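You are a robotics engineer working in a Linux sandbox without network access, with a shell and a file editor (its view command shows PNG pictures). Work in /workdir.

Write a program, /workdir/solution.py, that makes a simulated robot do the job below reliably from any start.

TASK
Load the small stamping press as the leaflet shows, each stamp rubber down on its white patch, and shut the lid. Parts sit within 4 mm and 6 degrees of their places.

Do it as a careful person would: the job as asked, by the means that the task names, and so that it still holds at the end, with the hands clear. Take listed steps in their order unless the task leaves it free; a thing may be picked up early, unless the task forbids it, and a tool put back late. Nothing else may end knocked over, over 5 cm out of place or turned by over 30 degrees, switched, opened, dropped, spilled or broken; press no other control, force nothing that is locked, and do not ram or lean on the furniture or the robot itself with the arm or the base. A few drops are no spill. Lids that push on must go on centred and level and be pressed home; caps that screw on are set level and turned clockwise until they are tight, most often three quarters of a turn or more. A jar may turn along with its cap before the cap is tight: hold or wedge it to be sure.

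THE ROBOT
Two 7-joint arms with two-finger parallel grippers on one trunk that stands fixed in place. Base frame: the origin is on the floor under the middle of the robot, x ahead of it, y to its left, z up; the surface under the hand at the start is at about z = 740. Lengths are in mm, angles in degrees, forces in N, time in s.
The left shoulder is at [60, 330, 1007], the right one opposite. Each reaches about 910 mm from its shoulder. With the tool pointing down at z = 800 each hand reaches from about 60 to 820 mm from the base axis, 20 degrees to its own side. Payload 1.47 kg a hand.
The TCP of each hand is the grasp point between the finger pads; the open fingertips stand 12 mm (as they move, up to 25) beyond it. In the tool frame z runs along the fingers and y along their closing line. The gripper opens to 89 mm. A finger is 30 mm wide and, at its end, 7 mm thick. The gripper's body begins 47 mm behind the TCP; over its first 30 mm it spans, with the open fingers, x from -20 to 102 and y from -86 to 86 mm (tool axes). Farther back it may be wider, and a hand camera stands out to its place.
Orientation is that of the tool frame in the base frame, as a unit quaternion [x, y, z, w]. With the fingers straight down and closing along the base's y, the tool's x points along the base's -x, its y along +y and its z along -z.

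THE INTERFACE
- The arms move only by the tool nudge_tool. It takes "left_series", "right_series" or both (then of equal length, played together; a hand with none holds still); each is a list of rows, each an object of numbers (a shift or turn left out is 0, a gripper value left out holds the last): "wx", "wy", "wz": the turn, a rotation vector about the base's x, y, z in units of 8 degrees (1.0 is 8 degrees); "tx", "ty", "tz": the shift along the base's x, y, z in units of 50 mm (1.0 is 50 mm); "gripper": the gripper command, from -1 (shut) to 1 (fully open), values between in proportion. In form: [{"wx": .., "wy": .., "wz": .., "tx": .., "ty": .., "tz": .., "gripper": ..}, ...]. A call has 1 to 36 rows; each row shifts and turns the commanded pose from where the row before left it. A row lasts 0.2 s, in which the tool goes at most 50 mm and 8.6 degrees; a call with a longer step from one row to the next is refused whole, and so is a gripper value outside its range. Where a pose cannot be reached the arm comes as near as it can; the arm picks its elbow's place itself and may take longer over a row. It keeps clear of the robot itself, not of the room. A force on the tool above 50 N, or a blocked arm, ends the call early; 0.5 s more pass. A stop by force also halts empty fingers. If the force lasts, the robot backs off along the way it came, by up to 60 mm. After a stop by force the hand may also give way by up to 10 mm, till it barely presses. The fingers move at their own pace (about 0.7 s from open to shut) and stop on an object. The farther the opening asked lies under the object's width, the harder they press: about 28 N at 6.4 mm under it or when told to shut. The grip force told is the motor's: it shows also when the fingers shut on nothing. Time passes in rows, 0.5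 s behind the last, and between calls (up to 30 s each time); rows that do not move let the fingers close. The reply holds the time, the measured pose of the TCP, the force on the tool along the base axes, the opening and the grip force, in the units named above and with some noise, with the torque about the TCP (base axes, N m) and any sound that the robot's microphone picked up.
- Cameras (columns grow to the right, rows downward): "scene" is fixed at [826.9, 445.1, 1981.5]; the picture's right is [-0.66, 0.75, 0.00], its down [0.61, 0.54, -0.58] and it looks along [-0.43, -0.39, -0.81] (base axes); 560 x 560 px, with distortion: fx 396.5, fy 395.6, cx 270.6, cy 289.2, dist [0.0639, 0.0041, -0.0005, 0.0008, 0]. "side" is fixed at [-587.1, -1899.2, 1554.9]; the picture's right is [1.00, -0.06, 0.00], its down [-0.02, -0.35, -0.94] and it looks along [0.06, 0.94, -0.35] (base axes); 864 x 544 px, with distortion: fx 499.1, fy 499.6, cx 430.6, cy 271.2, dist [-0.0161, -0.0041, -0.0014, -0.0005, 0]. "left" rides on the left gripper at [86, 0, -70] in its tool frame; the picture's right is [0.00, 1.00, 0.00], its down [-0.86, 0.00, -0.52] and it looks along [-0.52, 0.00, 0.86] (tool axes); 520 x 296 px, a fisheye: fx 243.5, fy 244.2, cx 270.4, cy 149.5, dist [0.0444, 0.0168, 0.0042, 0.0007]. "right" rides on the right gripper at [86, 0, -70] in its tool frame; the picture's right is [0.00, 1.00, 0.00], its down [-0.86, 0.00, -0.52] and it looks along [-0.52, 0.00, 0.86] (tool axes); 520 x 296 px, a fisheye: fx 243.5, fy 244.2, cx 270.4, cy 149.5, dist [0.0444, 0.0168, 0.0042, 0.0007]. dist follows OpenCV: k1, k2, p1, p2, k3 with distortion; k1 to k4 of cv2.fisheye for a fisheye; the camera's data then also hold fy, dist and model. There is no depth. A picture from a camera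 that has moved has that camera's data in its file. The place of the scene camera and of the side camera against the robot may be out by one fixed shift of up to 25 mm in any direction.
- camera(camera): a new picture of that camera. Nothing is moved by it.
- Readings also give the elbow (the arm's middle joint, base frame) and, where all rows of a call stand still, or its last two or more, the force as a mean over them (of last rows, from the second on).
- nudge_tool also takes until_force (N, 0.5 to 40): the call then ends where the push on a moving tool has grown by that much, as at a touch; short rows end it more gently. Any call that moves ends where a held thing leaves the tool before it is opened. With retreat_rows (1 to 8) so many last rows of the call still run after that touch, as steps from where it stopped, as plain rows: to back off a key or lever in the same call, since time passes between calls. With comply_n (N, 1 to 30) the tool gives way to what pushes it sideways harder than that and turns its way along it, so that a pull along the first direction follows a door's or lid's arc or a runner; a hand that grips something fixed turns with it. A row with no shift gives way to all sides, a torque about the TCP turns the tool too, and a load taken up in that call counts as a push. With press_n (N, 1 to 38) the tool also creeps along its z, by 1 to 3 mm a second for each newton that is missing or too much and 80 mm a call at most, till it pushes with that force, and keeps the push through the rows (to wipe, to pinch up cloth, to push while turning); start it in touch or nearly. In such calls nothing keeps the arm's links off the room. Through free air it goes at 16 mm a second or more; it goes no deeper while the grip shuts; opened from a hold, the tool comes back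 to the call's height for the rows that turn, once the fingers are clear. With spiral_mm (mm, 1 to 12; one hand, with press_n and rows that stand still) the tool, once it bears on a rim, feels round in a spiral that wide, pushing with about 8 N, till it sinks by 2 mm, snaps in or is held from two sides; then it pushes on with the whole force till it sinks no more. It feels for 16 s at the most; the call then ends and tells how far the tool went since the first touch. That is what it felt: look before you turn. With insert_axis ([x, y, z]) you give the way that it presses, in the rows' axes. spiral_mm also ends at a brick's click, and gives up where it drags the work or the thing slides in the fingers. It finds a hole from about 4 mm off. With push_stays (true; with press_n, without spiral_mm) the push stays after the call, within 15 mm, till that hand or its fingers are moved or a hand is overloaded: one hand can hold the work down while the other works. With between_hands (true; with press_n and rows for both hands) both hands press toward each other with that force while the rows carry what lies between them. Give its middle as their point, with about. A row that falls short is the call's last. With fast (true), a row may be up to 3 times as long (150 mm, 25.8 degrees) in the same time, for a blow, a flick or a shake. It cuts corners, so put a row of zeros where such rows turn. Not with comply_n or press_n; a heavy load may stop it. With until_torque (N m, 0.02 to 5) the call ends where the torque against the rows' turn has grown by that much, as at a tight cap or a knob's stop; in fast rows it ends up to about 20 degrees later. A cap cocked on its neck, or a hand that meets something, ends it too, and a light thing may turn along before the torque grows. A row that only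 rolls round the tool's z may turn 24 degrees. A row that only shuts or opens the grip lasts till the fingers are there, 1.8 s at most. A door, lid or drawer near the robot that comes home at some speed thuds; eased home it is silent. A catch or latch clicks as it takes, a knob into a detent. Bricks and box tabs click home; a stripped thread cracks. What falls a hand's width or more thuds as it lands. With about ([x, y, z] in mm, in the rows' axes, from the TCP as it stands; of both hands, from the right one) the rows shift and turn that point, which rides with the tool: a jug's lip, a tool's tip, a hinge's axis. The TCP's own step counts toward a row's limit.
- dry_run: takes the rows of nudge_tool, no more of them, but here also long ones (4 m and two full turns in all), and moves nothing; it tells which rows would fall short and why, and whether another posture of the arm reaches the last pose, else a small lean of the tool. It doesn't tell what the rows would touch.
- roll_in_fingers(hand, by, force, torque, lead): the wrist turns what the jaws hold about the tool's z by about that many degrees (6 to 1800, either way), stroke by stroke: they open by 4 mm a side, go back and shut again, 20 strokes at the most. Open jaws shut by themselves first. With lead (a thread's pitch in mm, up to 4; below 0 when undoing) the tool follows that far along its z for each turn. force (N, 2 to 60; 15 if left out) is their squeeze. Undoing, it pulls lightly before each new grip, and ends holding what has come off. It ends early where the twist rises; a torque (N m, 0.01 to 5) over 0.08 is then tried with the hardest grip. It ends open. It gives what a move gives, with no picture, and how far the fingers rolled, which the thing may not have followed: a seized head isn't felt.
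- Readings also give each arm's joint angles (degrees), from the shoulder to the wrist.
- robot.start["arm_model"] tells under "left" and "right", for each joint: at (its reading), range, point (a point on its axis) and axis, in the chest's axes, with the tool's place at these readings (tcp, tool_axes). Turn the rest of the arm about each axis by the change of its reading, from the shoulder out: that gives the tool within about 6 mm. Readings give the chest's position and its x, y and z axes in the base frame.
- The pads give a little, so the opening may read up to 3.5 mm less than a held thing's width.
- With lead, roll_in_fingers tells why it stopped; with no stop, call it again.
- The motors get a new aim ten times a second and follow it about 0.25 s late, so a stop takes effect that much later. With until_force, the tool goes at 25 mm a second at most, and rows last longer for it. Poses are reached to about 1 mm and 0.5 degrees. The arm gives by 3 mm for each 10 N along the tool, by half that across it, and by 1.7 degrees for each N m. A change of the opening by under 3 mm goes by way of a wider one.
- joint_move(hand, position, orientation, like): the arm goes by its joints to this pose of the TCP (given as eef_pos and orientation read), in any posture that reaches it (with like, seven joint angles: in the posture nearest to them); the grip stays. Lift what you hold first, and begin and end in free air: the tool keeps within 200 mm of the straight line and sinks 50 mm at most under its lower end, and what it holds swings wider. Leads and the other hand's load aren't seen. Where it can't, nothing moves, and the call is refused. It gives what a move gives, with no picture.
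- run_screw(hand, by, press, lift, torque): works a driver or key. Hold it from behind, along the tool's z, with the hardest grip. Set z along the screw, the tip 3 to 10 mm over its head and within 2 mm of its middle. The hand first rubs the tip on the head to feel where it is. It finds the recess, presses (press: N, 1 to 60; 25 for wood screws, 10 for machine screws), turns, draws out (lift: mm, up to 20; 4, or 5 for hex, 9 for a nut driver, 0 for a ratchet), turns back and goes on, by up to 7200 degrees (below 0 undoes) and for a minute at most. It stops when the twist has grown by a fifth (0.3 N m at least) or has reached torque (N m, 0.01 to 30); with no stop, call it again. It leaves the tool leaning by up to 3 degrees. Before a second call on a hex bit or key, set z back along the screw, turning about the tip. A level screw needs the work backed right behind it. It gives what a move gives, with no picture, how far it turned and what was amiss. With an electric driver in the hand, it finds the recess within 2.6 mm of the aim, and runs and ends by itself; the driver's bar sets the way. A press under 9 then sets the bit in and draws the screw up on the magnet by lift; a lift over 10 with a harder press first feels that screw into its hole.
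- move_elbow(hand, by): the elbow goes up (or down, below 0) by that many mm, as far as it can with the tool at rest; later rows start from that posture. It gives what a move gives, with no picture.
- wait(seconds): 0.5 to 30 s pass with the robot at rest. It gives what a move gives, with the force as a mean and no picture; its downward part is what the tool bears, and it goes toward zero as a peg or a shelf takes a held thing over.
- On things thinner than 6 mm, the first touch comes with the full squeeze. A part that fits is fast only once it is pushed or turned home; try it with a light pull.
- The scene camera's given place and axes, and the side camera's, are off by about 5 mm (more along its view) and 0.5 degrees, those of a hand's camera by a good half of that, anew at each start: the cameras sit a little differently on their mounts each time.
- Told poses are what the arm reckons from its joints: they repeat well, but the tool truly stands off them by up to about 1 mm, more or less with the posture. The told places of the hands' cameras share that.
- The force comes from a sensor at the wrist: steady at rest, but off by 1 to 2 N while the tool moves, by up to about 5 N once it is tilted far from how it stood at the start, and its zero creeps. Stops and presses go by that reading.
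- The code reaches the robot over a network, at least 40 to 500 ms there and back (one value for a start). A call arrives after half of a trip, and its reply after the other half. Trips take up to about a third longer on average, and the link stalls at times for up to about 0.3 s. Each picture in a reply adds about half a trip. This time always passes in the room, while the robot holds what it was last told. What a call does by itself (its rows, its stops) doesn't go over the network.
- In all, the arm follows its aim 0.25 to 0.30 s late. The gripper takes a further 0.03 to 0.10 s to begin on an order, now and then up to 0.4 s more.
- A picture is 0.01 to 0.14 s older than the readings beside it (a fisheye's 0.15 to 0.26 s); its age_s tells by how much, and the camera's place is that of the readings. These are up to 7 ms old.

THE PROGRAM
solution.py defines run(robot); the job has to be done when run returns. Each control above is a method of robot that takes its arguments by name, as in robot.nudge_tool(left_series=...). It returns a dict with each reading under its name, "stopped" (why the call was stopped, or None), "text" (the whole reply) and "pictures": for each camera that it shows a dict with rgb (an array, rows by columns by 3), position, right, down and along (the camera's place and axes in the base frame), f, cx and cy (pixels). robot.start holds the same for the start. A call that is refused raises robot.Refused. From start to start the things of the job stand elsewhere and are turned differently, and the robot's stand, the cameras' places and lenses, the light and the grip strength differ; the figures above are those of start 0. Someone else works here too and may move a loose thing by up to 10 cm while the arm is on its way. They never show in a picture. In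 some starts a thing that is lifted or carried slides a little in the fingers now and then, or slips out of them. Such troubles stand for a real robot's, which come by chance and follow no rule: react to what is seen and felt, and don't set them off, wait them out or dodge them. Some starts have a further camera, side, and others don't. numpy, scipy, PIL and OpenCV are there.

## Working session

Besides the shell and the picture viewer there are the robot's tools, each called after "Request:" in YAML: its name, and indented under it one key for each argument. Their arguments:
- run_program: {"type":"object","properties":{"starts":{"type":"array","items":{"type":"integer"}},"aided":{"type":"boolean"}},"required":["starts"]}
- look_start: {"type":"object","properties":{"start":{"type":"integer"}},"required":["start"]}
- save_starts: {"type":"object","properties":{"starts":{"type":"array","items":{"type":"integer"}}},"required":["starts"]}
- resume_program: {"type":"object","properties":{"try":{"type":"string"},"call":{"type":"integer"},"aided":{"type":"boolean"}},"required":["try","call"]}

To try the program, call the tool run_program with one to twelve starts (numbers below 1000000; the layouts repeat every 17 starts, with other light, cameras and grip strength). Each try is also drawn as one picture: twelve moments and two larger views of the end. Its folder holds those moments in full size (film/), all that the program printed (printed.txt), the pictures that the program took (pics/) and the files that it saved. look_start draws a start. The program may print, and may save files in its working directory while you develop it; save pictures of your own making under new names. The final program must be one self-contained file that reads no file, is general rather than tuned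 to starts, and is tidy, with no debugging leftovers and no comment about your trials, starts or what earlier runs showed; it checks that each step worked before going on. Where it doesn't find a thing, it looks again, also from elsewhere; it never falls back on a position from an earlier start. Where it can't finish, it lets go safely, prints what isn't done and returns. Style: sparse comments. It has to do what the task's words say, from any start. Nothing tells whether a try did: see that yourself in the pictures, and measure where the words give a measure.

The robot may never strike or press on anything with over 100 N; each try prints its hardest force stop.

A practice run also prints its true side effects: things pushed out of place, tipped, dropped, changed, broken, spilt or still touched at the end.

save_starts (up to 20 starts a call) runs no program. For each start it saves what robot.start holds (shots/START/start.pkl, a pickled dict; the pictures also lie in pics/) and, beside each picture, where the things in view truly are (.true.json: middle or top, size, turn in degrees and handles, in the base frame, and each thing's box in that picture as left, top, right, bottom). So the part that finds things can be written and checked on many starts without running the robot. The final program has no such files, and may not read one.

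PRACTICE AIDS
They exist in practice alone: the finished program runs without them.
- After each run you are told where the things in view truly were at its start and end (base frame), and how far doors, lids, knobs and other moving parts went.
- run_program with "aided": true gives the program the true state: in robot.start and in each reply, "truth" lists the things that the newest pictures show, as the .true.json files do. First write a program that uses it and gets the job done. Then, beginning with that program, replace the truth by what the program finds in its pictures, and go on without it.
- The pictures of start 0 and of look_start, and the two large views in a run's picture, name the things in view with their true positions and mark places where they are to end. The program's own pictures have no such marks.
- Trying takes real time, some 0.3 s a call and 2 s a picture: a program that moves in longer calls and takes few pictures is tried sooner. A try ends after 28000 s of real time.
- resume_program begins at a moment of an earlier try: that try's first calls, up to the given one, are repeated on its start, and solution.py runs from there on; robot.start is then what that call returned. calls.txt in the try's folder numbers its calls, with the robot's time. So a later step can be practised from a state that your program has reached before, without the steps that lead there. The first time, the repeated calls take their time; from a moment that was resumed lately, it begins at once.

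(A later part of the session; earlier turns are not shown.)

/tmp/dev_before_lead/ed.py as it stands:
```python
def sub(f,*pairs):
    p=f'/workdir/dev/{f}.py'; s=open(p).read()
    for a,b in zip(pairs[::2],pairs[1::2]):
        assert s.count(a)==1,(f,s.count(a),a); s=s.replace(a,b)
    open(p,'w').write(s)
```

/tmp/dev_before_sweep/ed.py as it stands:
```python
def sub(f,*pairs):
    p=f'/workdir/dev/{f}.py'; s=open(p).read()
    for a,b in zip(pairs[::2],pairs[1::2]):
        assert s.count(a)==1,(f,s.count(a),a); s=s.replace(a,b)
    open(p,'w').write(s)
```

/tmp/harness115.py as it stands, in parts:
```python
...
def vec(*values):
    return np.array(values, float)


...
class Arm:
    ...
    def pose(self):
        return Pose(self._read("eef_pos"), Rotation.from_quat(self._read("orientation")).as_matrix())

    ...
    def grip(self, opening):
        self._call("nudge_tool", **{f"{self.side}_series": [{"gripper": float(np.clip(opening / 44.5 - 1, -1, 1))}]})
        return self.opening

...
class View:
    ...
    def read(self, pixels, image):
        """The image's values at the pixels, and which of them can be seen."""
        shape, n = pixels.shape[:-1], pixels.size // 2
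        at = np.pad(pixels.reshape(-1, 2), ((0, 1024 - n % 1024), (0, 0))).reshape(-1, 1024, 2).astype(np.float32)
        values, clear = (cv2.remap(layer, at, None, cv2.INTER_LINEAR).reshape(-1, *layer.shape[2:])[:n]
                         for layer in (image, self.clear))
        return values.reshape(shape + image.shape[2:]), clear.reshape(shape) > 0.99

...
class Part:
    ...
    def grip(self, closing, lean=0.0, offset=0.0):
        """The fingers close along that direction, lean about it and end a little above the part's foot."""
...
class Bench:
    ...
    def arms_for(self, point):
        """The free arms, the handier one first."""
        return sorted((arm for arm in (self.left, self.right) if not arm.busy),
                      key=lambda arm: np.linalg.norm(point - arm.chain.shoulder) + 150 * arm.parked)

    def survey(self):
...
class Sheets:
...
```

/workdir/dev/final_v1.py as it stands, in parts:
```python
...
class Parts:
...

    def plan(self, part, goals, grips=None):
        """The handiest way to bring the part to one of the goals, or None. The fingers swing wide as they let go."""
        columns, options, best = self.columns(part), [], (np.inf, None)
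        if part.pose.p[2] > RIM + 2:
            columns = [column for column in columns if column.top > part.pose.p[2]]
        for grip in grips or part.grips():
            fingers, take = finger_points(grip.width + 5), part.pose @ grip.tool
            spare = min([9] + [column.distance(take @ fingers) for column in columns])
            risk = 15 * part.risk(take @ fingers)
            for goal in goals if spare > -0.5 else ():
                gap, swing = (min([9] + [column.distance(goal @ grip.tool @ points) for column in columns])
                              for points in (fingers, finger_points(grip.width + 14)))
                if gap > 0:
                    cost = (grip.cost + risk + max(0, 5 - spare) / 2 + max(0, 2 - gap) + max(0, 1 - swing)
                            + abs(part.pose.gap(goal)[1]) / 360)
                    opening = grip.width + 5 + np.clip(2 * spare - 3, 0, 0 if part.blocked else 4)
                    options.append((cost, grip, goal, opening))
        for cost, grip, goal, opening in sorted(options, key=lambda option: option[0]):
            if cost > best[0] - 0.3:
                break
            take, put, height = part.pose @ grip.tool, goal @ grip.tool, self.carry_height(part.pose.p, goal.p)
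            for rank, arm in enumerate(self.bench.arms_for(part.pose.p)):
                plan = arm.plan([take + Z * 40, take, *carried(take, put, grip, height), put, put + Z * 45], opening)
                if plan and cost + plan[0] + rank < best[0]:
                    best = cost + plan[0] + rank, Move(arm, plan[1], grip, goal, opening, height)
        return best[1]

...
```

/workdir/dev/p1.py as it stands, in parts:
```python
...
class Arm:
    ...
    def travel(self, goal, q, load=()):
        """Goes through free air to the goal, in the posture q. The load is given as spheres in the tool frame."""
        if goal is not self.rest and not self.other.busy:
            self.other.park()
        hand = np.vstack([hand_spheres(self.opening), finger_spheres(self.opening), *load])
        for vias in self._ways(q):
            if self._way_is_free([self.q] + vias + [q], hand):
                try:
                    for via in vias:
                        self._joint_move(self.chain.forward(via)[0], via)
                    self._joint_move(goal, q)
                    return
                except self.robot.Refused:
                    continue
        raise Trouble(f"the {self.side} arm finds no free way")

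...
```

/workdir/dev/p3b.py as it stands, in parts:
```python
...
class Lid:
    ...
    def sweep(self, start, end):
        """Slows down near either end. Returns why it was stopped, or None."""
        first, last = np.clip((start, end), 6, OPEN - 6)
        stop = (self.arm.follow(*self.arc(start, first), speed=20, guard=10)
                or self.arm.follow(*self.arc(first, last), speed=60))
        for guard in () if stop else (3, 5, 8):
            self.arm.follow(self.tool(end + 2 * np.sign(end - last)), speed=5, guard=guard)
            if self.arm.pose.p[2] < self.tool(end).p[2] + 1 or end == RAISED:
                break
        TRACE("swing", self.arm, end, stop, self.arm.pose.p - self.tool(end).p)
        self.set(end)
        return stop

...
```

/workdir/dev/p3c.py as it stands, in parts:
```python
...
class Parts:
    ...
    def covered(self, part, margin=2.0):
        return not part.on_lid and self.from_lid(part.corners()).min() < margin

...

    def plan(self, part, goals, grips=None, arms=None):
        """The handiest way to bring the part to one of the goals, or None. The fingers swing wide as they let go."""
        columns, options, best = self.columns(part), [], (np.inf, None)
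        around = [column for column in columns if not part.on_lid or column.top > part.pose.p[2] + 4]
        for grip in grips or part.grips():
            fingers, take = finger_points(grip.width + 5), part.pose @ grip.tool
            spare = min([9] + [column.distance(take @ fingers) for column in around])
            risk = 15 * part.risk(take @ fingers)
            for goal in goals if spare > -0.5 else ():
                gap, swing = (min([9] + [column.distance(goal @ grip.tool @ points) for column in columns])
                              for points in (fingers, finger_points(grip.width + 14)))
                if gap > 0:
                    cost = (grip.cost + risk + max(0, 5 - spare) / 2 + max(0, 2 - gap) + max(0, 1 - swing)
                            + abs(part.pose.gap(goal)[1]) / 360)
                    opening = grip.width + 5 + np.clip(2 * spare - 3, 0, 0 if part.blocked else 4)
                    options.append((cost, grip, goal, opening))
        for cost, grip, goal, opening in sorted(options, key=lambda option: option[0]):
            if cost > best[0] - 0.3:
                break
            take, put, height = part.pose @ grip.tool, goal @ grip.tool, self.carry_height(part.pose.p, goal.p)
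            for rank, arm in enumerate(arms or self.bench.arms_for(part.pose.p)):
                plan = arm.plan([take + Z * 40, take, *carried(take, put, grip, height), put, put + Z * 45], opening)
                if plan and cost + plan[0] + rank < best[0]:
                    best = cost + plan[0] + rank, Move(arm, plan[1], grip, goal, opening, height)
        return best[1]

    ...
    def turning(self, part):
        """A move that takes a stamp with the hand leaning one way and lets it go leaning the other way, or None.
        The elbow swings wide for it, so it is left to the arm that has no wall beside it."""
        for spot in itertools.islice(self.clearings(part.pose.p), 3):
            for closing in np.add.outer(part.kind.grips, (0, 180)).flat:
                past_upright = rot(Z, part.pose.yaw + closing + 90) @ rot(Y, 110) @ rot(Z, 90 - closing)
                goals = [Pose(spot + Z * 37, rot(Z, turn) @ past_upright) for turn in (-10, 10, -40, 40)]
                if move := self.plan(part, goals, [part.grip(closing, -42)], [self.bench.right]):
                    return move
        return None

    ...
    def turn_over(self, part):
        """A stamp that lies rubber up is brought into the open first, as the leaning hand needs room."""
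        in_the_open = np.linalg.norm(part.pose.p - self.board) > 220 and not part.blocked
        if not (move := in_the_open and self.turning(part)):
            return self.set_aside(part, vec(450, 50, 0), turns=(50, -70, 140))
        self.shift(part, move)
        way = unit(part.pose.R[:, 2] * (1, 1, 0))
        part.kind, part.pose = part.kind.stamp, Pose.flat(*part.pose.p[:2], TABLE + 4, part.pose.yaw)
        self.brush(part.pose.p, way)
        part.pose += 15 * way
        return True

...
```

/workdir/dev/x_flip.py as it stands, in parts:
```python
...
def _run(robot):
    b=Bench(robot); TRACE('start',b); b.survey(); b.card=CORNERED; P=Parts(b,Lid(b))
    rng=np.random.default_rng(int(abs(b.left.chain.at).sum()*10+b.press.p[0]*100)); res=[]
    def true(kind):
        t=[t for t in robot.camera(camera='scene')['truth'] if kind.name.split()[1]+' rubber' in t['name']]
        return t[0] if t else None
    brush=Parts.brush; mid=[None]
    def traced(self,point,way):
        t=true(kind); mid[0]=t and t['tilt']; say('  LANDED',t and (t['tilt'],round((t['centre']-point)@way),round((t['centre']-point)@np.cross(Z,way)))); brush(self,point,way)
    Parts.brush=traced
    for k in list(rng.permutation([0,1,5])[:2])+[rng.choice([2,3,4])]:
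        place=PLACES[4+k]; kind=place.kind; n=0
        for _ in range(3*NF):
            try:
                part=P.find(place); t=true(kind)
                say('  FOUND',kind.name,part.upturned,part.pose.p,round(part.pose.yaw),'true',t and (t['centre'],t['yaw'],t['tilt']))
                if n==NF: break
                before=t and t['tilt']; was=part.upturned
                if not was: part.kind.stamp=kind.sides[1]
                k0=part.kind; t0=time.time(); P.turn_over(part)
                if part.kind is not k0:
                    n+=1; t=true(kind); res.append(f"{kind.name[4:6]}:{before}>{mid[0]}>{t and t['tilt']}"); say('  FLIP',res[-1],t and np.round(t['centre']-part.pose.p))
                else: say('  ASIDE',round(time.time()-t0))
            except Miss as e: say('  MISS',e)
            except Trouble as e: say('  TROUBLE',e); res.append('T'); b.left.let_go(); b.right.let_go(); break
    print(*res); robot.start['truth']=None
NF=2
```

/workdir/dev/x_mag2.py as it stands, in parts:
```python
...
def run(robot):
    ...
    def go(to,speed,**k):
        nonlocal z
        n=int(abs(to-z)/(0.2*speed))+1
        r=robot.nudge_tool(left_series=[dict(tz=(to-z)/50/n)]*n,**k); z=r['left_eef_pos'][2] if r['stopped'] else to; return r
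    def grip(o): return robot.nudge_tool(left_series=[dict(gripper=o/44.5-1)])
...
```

View /workdir/runs/117_start576/film.png

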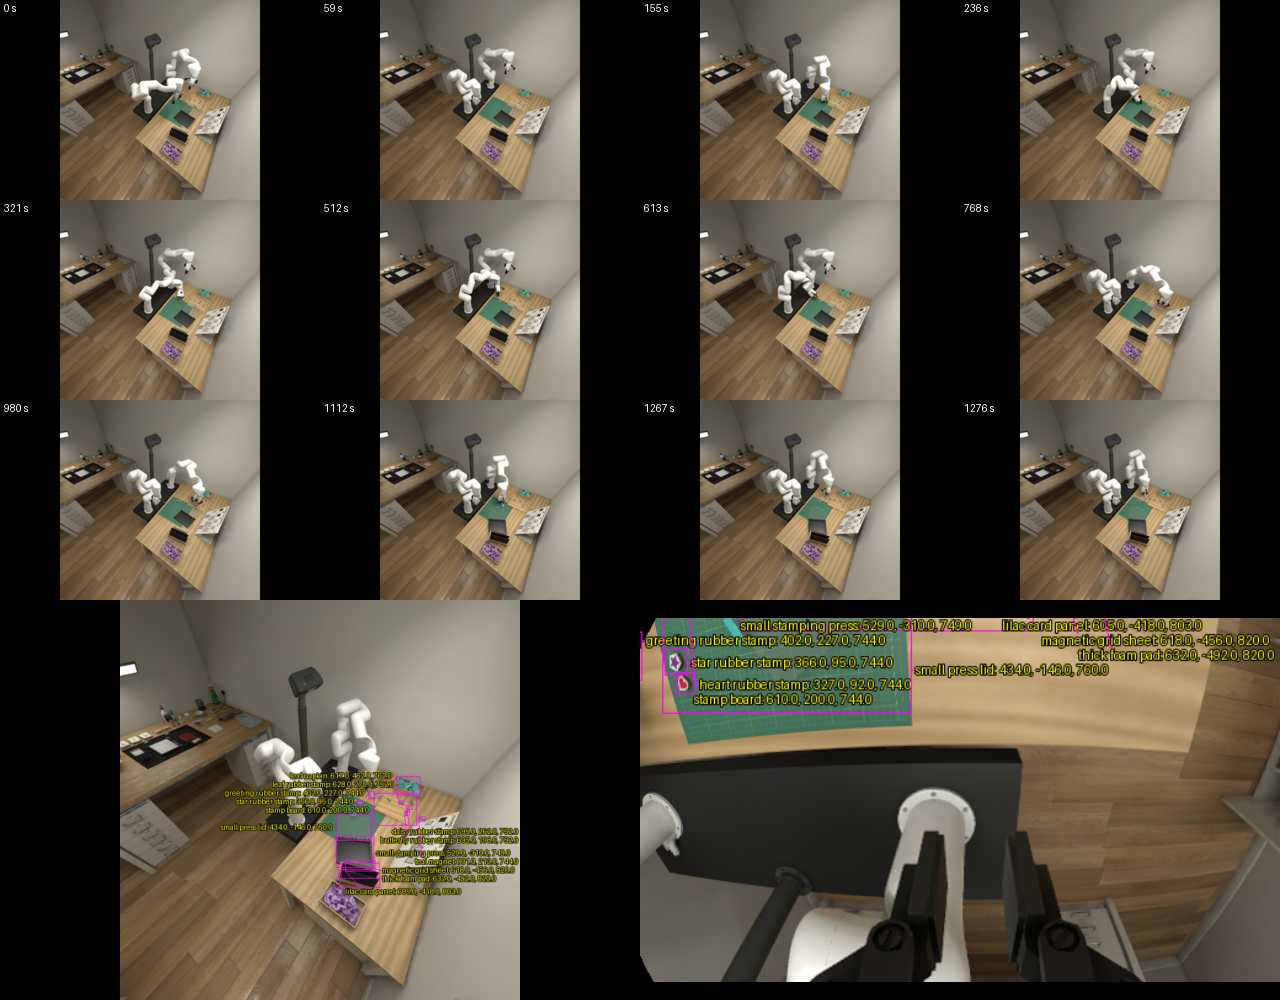

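```bash
cd /workdir && awk '$1+0>=640 && $1+0<=1105 || /FOUND the greeting|MISS/' runs/117_start576/trace.txt | cut -c1-330; awk '$2+0>=700 && $2+0<=1040' runs/117_start576/calls.txt | tr '\n' ';' | sed 's/nudge_tool/N/g; s/joint_move/J/g; s/camera/C/g'
```

```text
  MISS the star stamp is no longer there
  MISS the star stamp slipped from the fingers
643 brush [-43.1 -12.    0.7]  r o0.0
652 inspect the heart stamp None  r o0.0
661 inspect the heart stamp None  r o0.0
668 inspect the heart stamp None  r o0.0
674 around [296.3  80.4] [('magne', 0.96, 538.0, 251.0), ('magne', 0.95, 799.0, 212.0), ('e but', 0.93, 697.0, 200.0), ('e dai', 0.92, 697.0, 265.0), ('e gre', 0.57, 587.0, 88.0), ('magne', 0.94, 699.0, 321.0), ('magne', 0.82, 466.0, 239.0), ('e gre', 0.57, 209.0, -104.0), ('e hea', 0.91, 328.0, 93.0)]  r o88.9
690 inspect the heart stamp [327.2  92.5 744.8] -141 [ 0. -0.  1.] 0.99  r o88.9
703 inspect the greeting stamp None  l o88.9
703 inspect the greeting stamp None 
703 inspect the greeting stamp None 
714 inspect the greeting stamp None  l o88.9
722 inspect the greeting stamp None  l o88.9
732 inspect the greeting stamp None  l o88.9
738 around [ 561.4 -159.4] [('magne', 0.96, 538.0, 251.0), ('magne', 0.95, 799.0, 212.0), ('e but', 0.93, 697.0, 200.0), ('e dai', 0.92, 697.0, 265.0), ('magne', 0.94, 699.0, 321.0), ('magne', 0.82, 466.0, 239.0)]  l o88.9
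752 around [620. 220.] [('magne', 0.96, 538.0, 251.0), ('magne', 0.95, 799.0, 212.0), ('e but', 0.93, 697.0, 200.0), ('magne', 0.94, 699.0, 321.0), ('magne', 0.82, 466.0, 239.0), ('e dai', 0.93, 695.0, 264.0), ('e gre', 0.61, 627.0, 148.0)]  l o88.9
770 inspect the greeting stamp None  l o88.9
779 inspect the greeting stamp None  l o88.9
787 inspect the greeting stamp None  l o88.9
792 around [580. 430.] [('magne', 0.96, 538.0, 251.0), ('magne', 0.95, 799.0, 212.0), ('e but', 0.93, 697.0, 200.0), ('magne', 0.94, 699.0, 321.0), ('magne', 0.82, 466.0, 239.0), ('e dai', 0.93, 695.0, 264.0)]  l o88.9
805 around [420. 280.] [('magne', 0.96, 538.0, 251.0), ('magne', 0.95, 799.0, 212.0), ('e but', 0.93, 697.0, 200.0), ('magne', 0.94, 699.0, 321.0), ('magne', 0.82, 466.0, 239.0), ('e dai', 0.93, 695.0, 264.0)]  l o88.9
820 around [720.  60.] [('magne', 0.96, 538.0, 251.0), ('magne', 0.95, 799.0, 212.0), ('e but', 0.93, 697.0, 200.0), ('magne', 0.94, 699.0, 321.0), ('magne', 0.82, 466.0, 239.0), ('e dai', 0.93, 695.0, 264.0)]  l o88.9
834 around [430.  20.] [('magne', 0.96, 538.0, 251.0), ('magne', 0.95, 799.0, 212.0), ('e but', 0.93, 697.0, 200.0), ('magne', 0.94, 699.0, 321.0), ('magne', 0.82, 466.0, 239.0), ('e dai', 0.93, 695.0, 264.0), ('e gre', 0.58, 467.0, -88.0)]  l o88.9
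834 inspect the greeting stamp None 
834 inspect the greeting stamp None 
834 inspect the greeting stamp None 
848 track False 0.44 0.79 0.26  l o88.9
848 track False 0.91 0.79 0.26  l o88.9
848 tab 0.00 0.00 0.00  l o88.9
848 tab 178.0 1.0 0.99  l o88.9
853 around [740. 380.] [('magne', 0.96, 538.0, 251.0), ('magne', 0.95, 799.0, 212.0), ('e but', 0.93, 697.0, 200.0), ('magne', 0.94, 699.0, 321.0), ('magne', 0.82, 466.0, 239.0), ('e dai', 0.93, 695.0, 264.0), ('e gre', 0.55, 726.0, 272.0)]  l o88.9
872 inspect the greeting stamp None  l o88.9
882 inspect the greeting stamp None  l o88.9
890 inspect the greeting stamp None  l o88.9
898 around [ 560. -220.] [('magne', 0.96, 538.0, 251.0), ('magne', 0.95, 799.0, 212.0), ('e but', 0.93, 697.0, 200.0), ('magne', 0.94, 699.0, 321.0), ('magne', 0.82, 466.0, 239.0), ('e dai', 0.93, 695.0, 264.0)]  l o88.9
910 around [ 561.4 -159.4] [('magne', 0.96, 538.0, 251.0), ('magne', 0.95, 799.0, 212.0), ('e but', 0.93, 697.0, 200.0), ('magne', 0.94, 699.0, 321.0), ('magne', 0.82, 466.0, 239.0), ('e dai', 0.93, 695.0, 264.0)]  l o88.9
925 around [620. 220.] [('magne', 0.95, 799.0, 212.0), ('magne', 0.94, 699.0, 321.0), ('magne', 0.82, 466.0, 239.0), ('e dai', 0.93, 695.0, 264.0), ('magne', 0.97, 538.0, 252.0), ('e but', 0.94, 697.0, 199.0)]  l o88.9
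938 around [580. 430.] [('magne', 0.95, 799.0, 212.0), ('magne', 0.94, 699.0, 321.0), ('magne', 0.82, 466.0, 239.0), ('e dai', 0.93, 695.0, 264.0), ('magne', 0.97, 538.0, 252.0), ('e but', 0.94, 697.0, 199.0)]  l o88.9
952 around [420. 280.] [('magne', 0.95, 799.0, 212.0), ('magne', 0.94, 699.0, 321.0), ('magne', 0.82, 466.0, 239.0), ('e dai', 0.93, 695.0, 264.0), ('magne', 0.97, 538.0, 252.0), ('e but', 0.94, 697.0, 199.0)]  l o88.9
966 around [720.  60.] [('magne', 0.95, 799.0, 212.0), ('magne', 0.94, 699.0, 321.0), ('magne', 0.82, 466.0, 239.0), ('e dai', 0.93, 695.0, 264.0), ('magne', 0.97, 538.0, 252.0), ('e but', 0.94, 697.0, 199.0), ('e gre', 0.57, 626.0, 151.0)]  l o88.9
984 inspect the greeting stamp None  l o88.9
994 inspect the greeting stamp [628.1 148.3 752.5] -90 [ 0. -0.  1.] 0.95  l o88.9
  FOUND the greeting stamp False [628.1 148.3 752.5] -90 true ([628.0, 148.0, 752.0], 90.0, 180)
1002 refit the greeting stamp 0.90 0.22 -0.04  l o26.4
1012 down -0.84 18 27.0 1.0  l o26.4
1014 held  l o18.0 |heart  hand[ -63.9 -301.5   30.5] y-51 t180
1035 put [ 0.9  0.3 -0.4] [0.2 0.  0.3]  l o18.0 |small  [  3.5   0.  749. ] y0 t0 |greeti hand[-8.6 -0.1 22.8] y-0 t179 |lilac  hand[-575.5  -27.2  -28.3] y20 t89 |magnet hand[-613.5  -14.3  -45.2] y20 t89 |thick  hand[-649.6   -0.5  -45.2] y20 t90
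1035 release 0  l o18.0
1045 track False 0.20 15.2 4.6  l o88.9
1045 track False 0.36 2.7 2.5  l o88.9
1050 track False 0.06 1.1 -4.9  l o88.9
1050 track False 0.27 10.5 7.1  l o88.9
1058 track False 0.08 6.0 -2.7  l o88.9
1058 track False 0.10 3.6 -0.99  l o88.9
1058 track True 0.19 157.8 37.1  l o88.9
1058 track True 0.93 157.8 37.1  l o88.9
  MISS the place for the greeting stamp was not free
1066 inspect the greeting stamp [629.4 149.  752.7] -90 [-0.  0.  1.] 0.98  l o88.9
  FOUND the greeting stamp False [629.4 149.  752.7] -90 true ([629.0, 149.0, 752.0], 90.0, 180)
1075 refit the greeting stamp 0.99 0.35 0.00  l o26.8
1083 down -1.0 18 27 0.00  l o26.8
1085 held  l o18.0 |press  [  36.3 -401.2  873. ] y147 t0
1101 put [ 0.7  0.  -0.7] [0.4 0.  0. ]  l o18.0 |greeti hand[ 0.2 -0.3 22.8] y-0 t180
1101 release 0  l o18.0
  FOUND the greeting stamp False [436.1  49.8 745.1] -40 true ([436.0, 50.0, 744.0], 140.0, 180)
  FOUND the greeting stamp True [356.  189.6 744.4] 151 true ([355.0, 190.0, 744.0], 151.0, 0)
  FOUND the greeting stamp False [401.9 227.6 744. ] -39 true ([402.0, 227.0, 744.0], 141.0, 180)
384 701.5 s N;385 702.7 s wait;386 703.0 s C;387 706.2 s J;388 708.6 s J;389 709.8 s J;390 711.1 s wait;391 711.4 s C;392 713.2 s N;393 714.5 s wait;394 714.8 s C;395 717.8 s J;396 719.1 s wait;397 719.4 s C;398 721.2 s N;399 722.5 s wait;400 722.8 s C;401 727.4 s J;402 728.7 s wait;403 729.0 s C;404 730.7 s N;405 732.0 s wait;406 732.3 s C;407 735.8 s J;408 737.0 s J;409 738.3 s wait;410 738.6 s C;411 750.8 s J;412 752.1 s wait;413 752.4 s C;414 765.0 s J;415 766.2 s wait;416 766.5 s C;417 768.3 s N;418 769.6 s wait;419 769.9 s C;420 774.6 s J;421 775.9 s wait;422 776.2 s C;423 778.0 s N;424 779.3 s wait;425 779.6 s C;426 782.8 s J;427 784.0 s wait;428 784.3 s C;429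 785.9 s N;430 787.4 s wait;431 787.7 s C;432 790.6 s J;433 791.9 s wait;434 792.2 s C;435 804.1 s J;436 805.4 s wait;437 805.7 s C;438 818.6 s J;439 819.9 s wait;440 820.2 s C;441 832.7 s J;442 834.0 s wait;443 834.2 s C;444 846.5 s J;445 847.8 s wait;446 848.1 s C;447 851.4 s J;448 852.6 s wait;449 852.9 s C;450 866.9 s J;451 868.2 s wait;452 868.5 s C;453 870.2 s N;454 871.5 s wait;455 871.8 s C;456 876.8 s J;457 878.1 s wait;458 878.4 s C;459 880.3 s N;460 881.6 s wait;461 881.9 s C;462 885.2 s J;463 886.5 s wait;464 886.9 s C;465 888.4 s N;466 889.7 s wait;467 890.0 s C;468 892.6 s J;469 895.1 s J;470 896.3 s J;471 897.6 s wait;472 897.9 s C;473 909.2 s J;474 910.5 s wait;475 910.8 s C;476 923.4 s J;477 924.7 s wait;478 925.0 s C;479 937.1 s J;480 938.4 s wait;481 938.7 s C;482 951.0 s J;483 952.2 s wait;484 952.5 s C;485 964.8 s J;486 966.2 s wait;487 966.5 s C;488 979.7 s J;489 981.0 s wait;490 981.3 s C;491 983.1 s N;492 984.4 s wait;493 984.7 s C;494 989.5 s J;495 990.7 s wait;496 991.0 s C;497 992.7 s N;498 994.0 s wait;499 994.3 s C;500 995.9 s C;501 997.7 s N;502 1001.2 s J;503 1002.5 s wait;504 1002.8 s C;505 1004.2 s N;506 1005.2 s N;507 1006.3 s N;508 1008.1 s N;509 1012.2 s N;510 1013.3 s N;511 1014.5 s N;512 1015.9 s N;513 1019.3 s N;514 1020.8 s N;515 1021.8 s N;516 1022.8 s N;517 1023.8 s N;518 1025.5 s N;519 1029.2 s N;520 1031.9 s N;521 1035.3 s N;522 1036.7 s N;523 1038.3 s N;524 1039.5 s N;
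```

```bash
cd /workdir && python3 - <<'EOF'
exec(open('dev/ed.py').read())
sub('p3c', 'def plan(self, part, goals, grips=None, arms=None):', 'def plan(self, part, goals, grips=None):',
 'enumerate(arms or self.bench.arms_for(part.pose.p)):', 'enumerate(self.bench.arms_for(part.pose.p)):',
 '''or None.
        The elbow swings wide for it, so it is left to the arm that has no wall beside it."""
''', '''or None."""
''',
 '[part.grip(closing, -42)], [self.bench.right]):', '[part.grip(closing, -42)]):',
 'vec(450, 50, 0), turns=(50, -70, 140))', 'vec(480, 250, 0), turns=(50, -70, 140))')
s=open('dev/x_flip.py').read()
s=s.replace("b.survey(); b.card","b.survey(); Sheets(b); b.card").replace("if n==NF: break","if n==NF or P.covered(part,15): break")
s=s.replace("[:2])+[rng.choice([2,3,4])]","[:1])+[rng.choice([2,3,4])]")
open('dev/x_flip.py','w').write(s)
EOF
sh mk.sh dev/x3.py dev/x_flip.py
```

```text
(no output)
```

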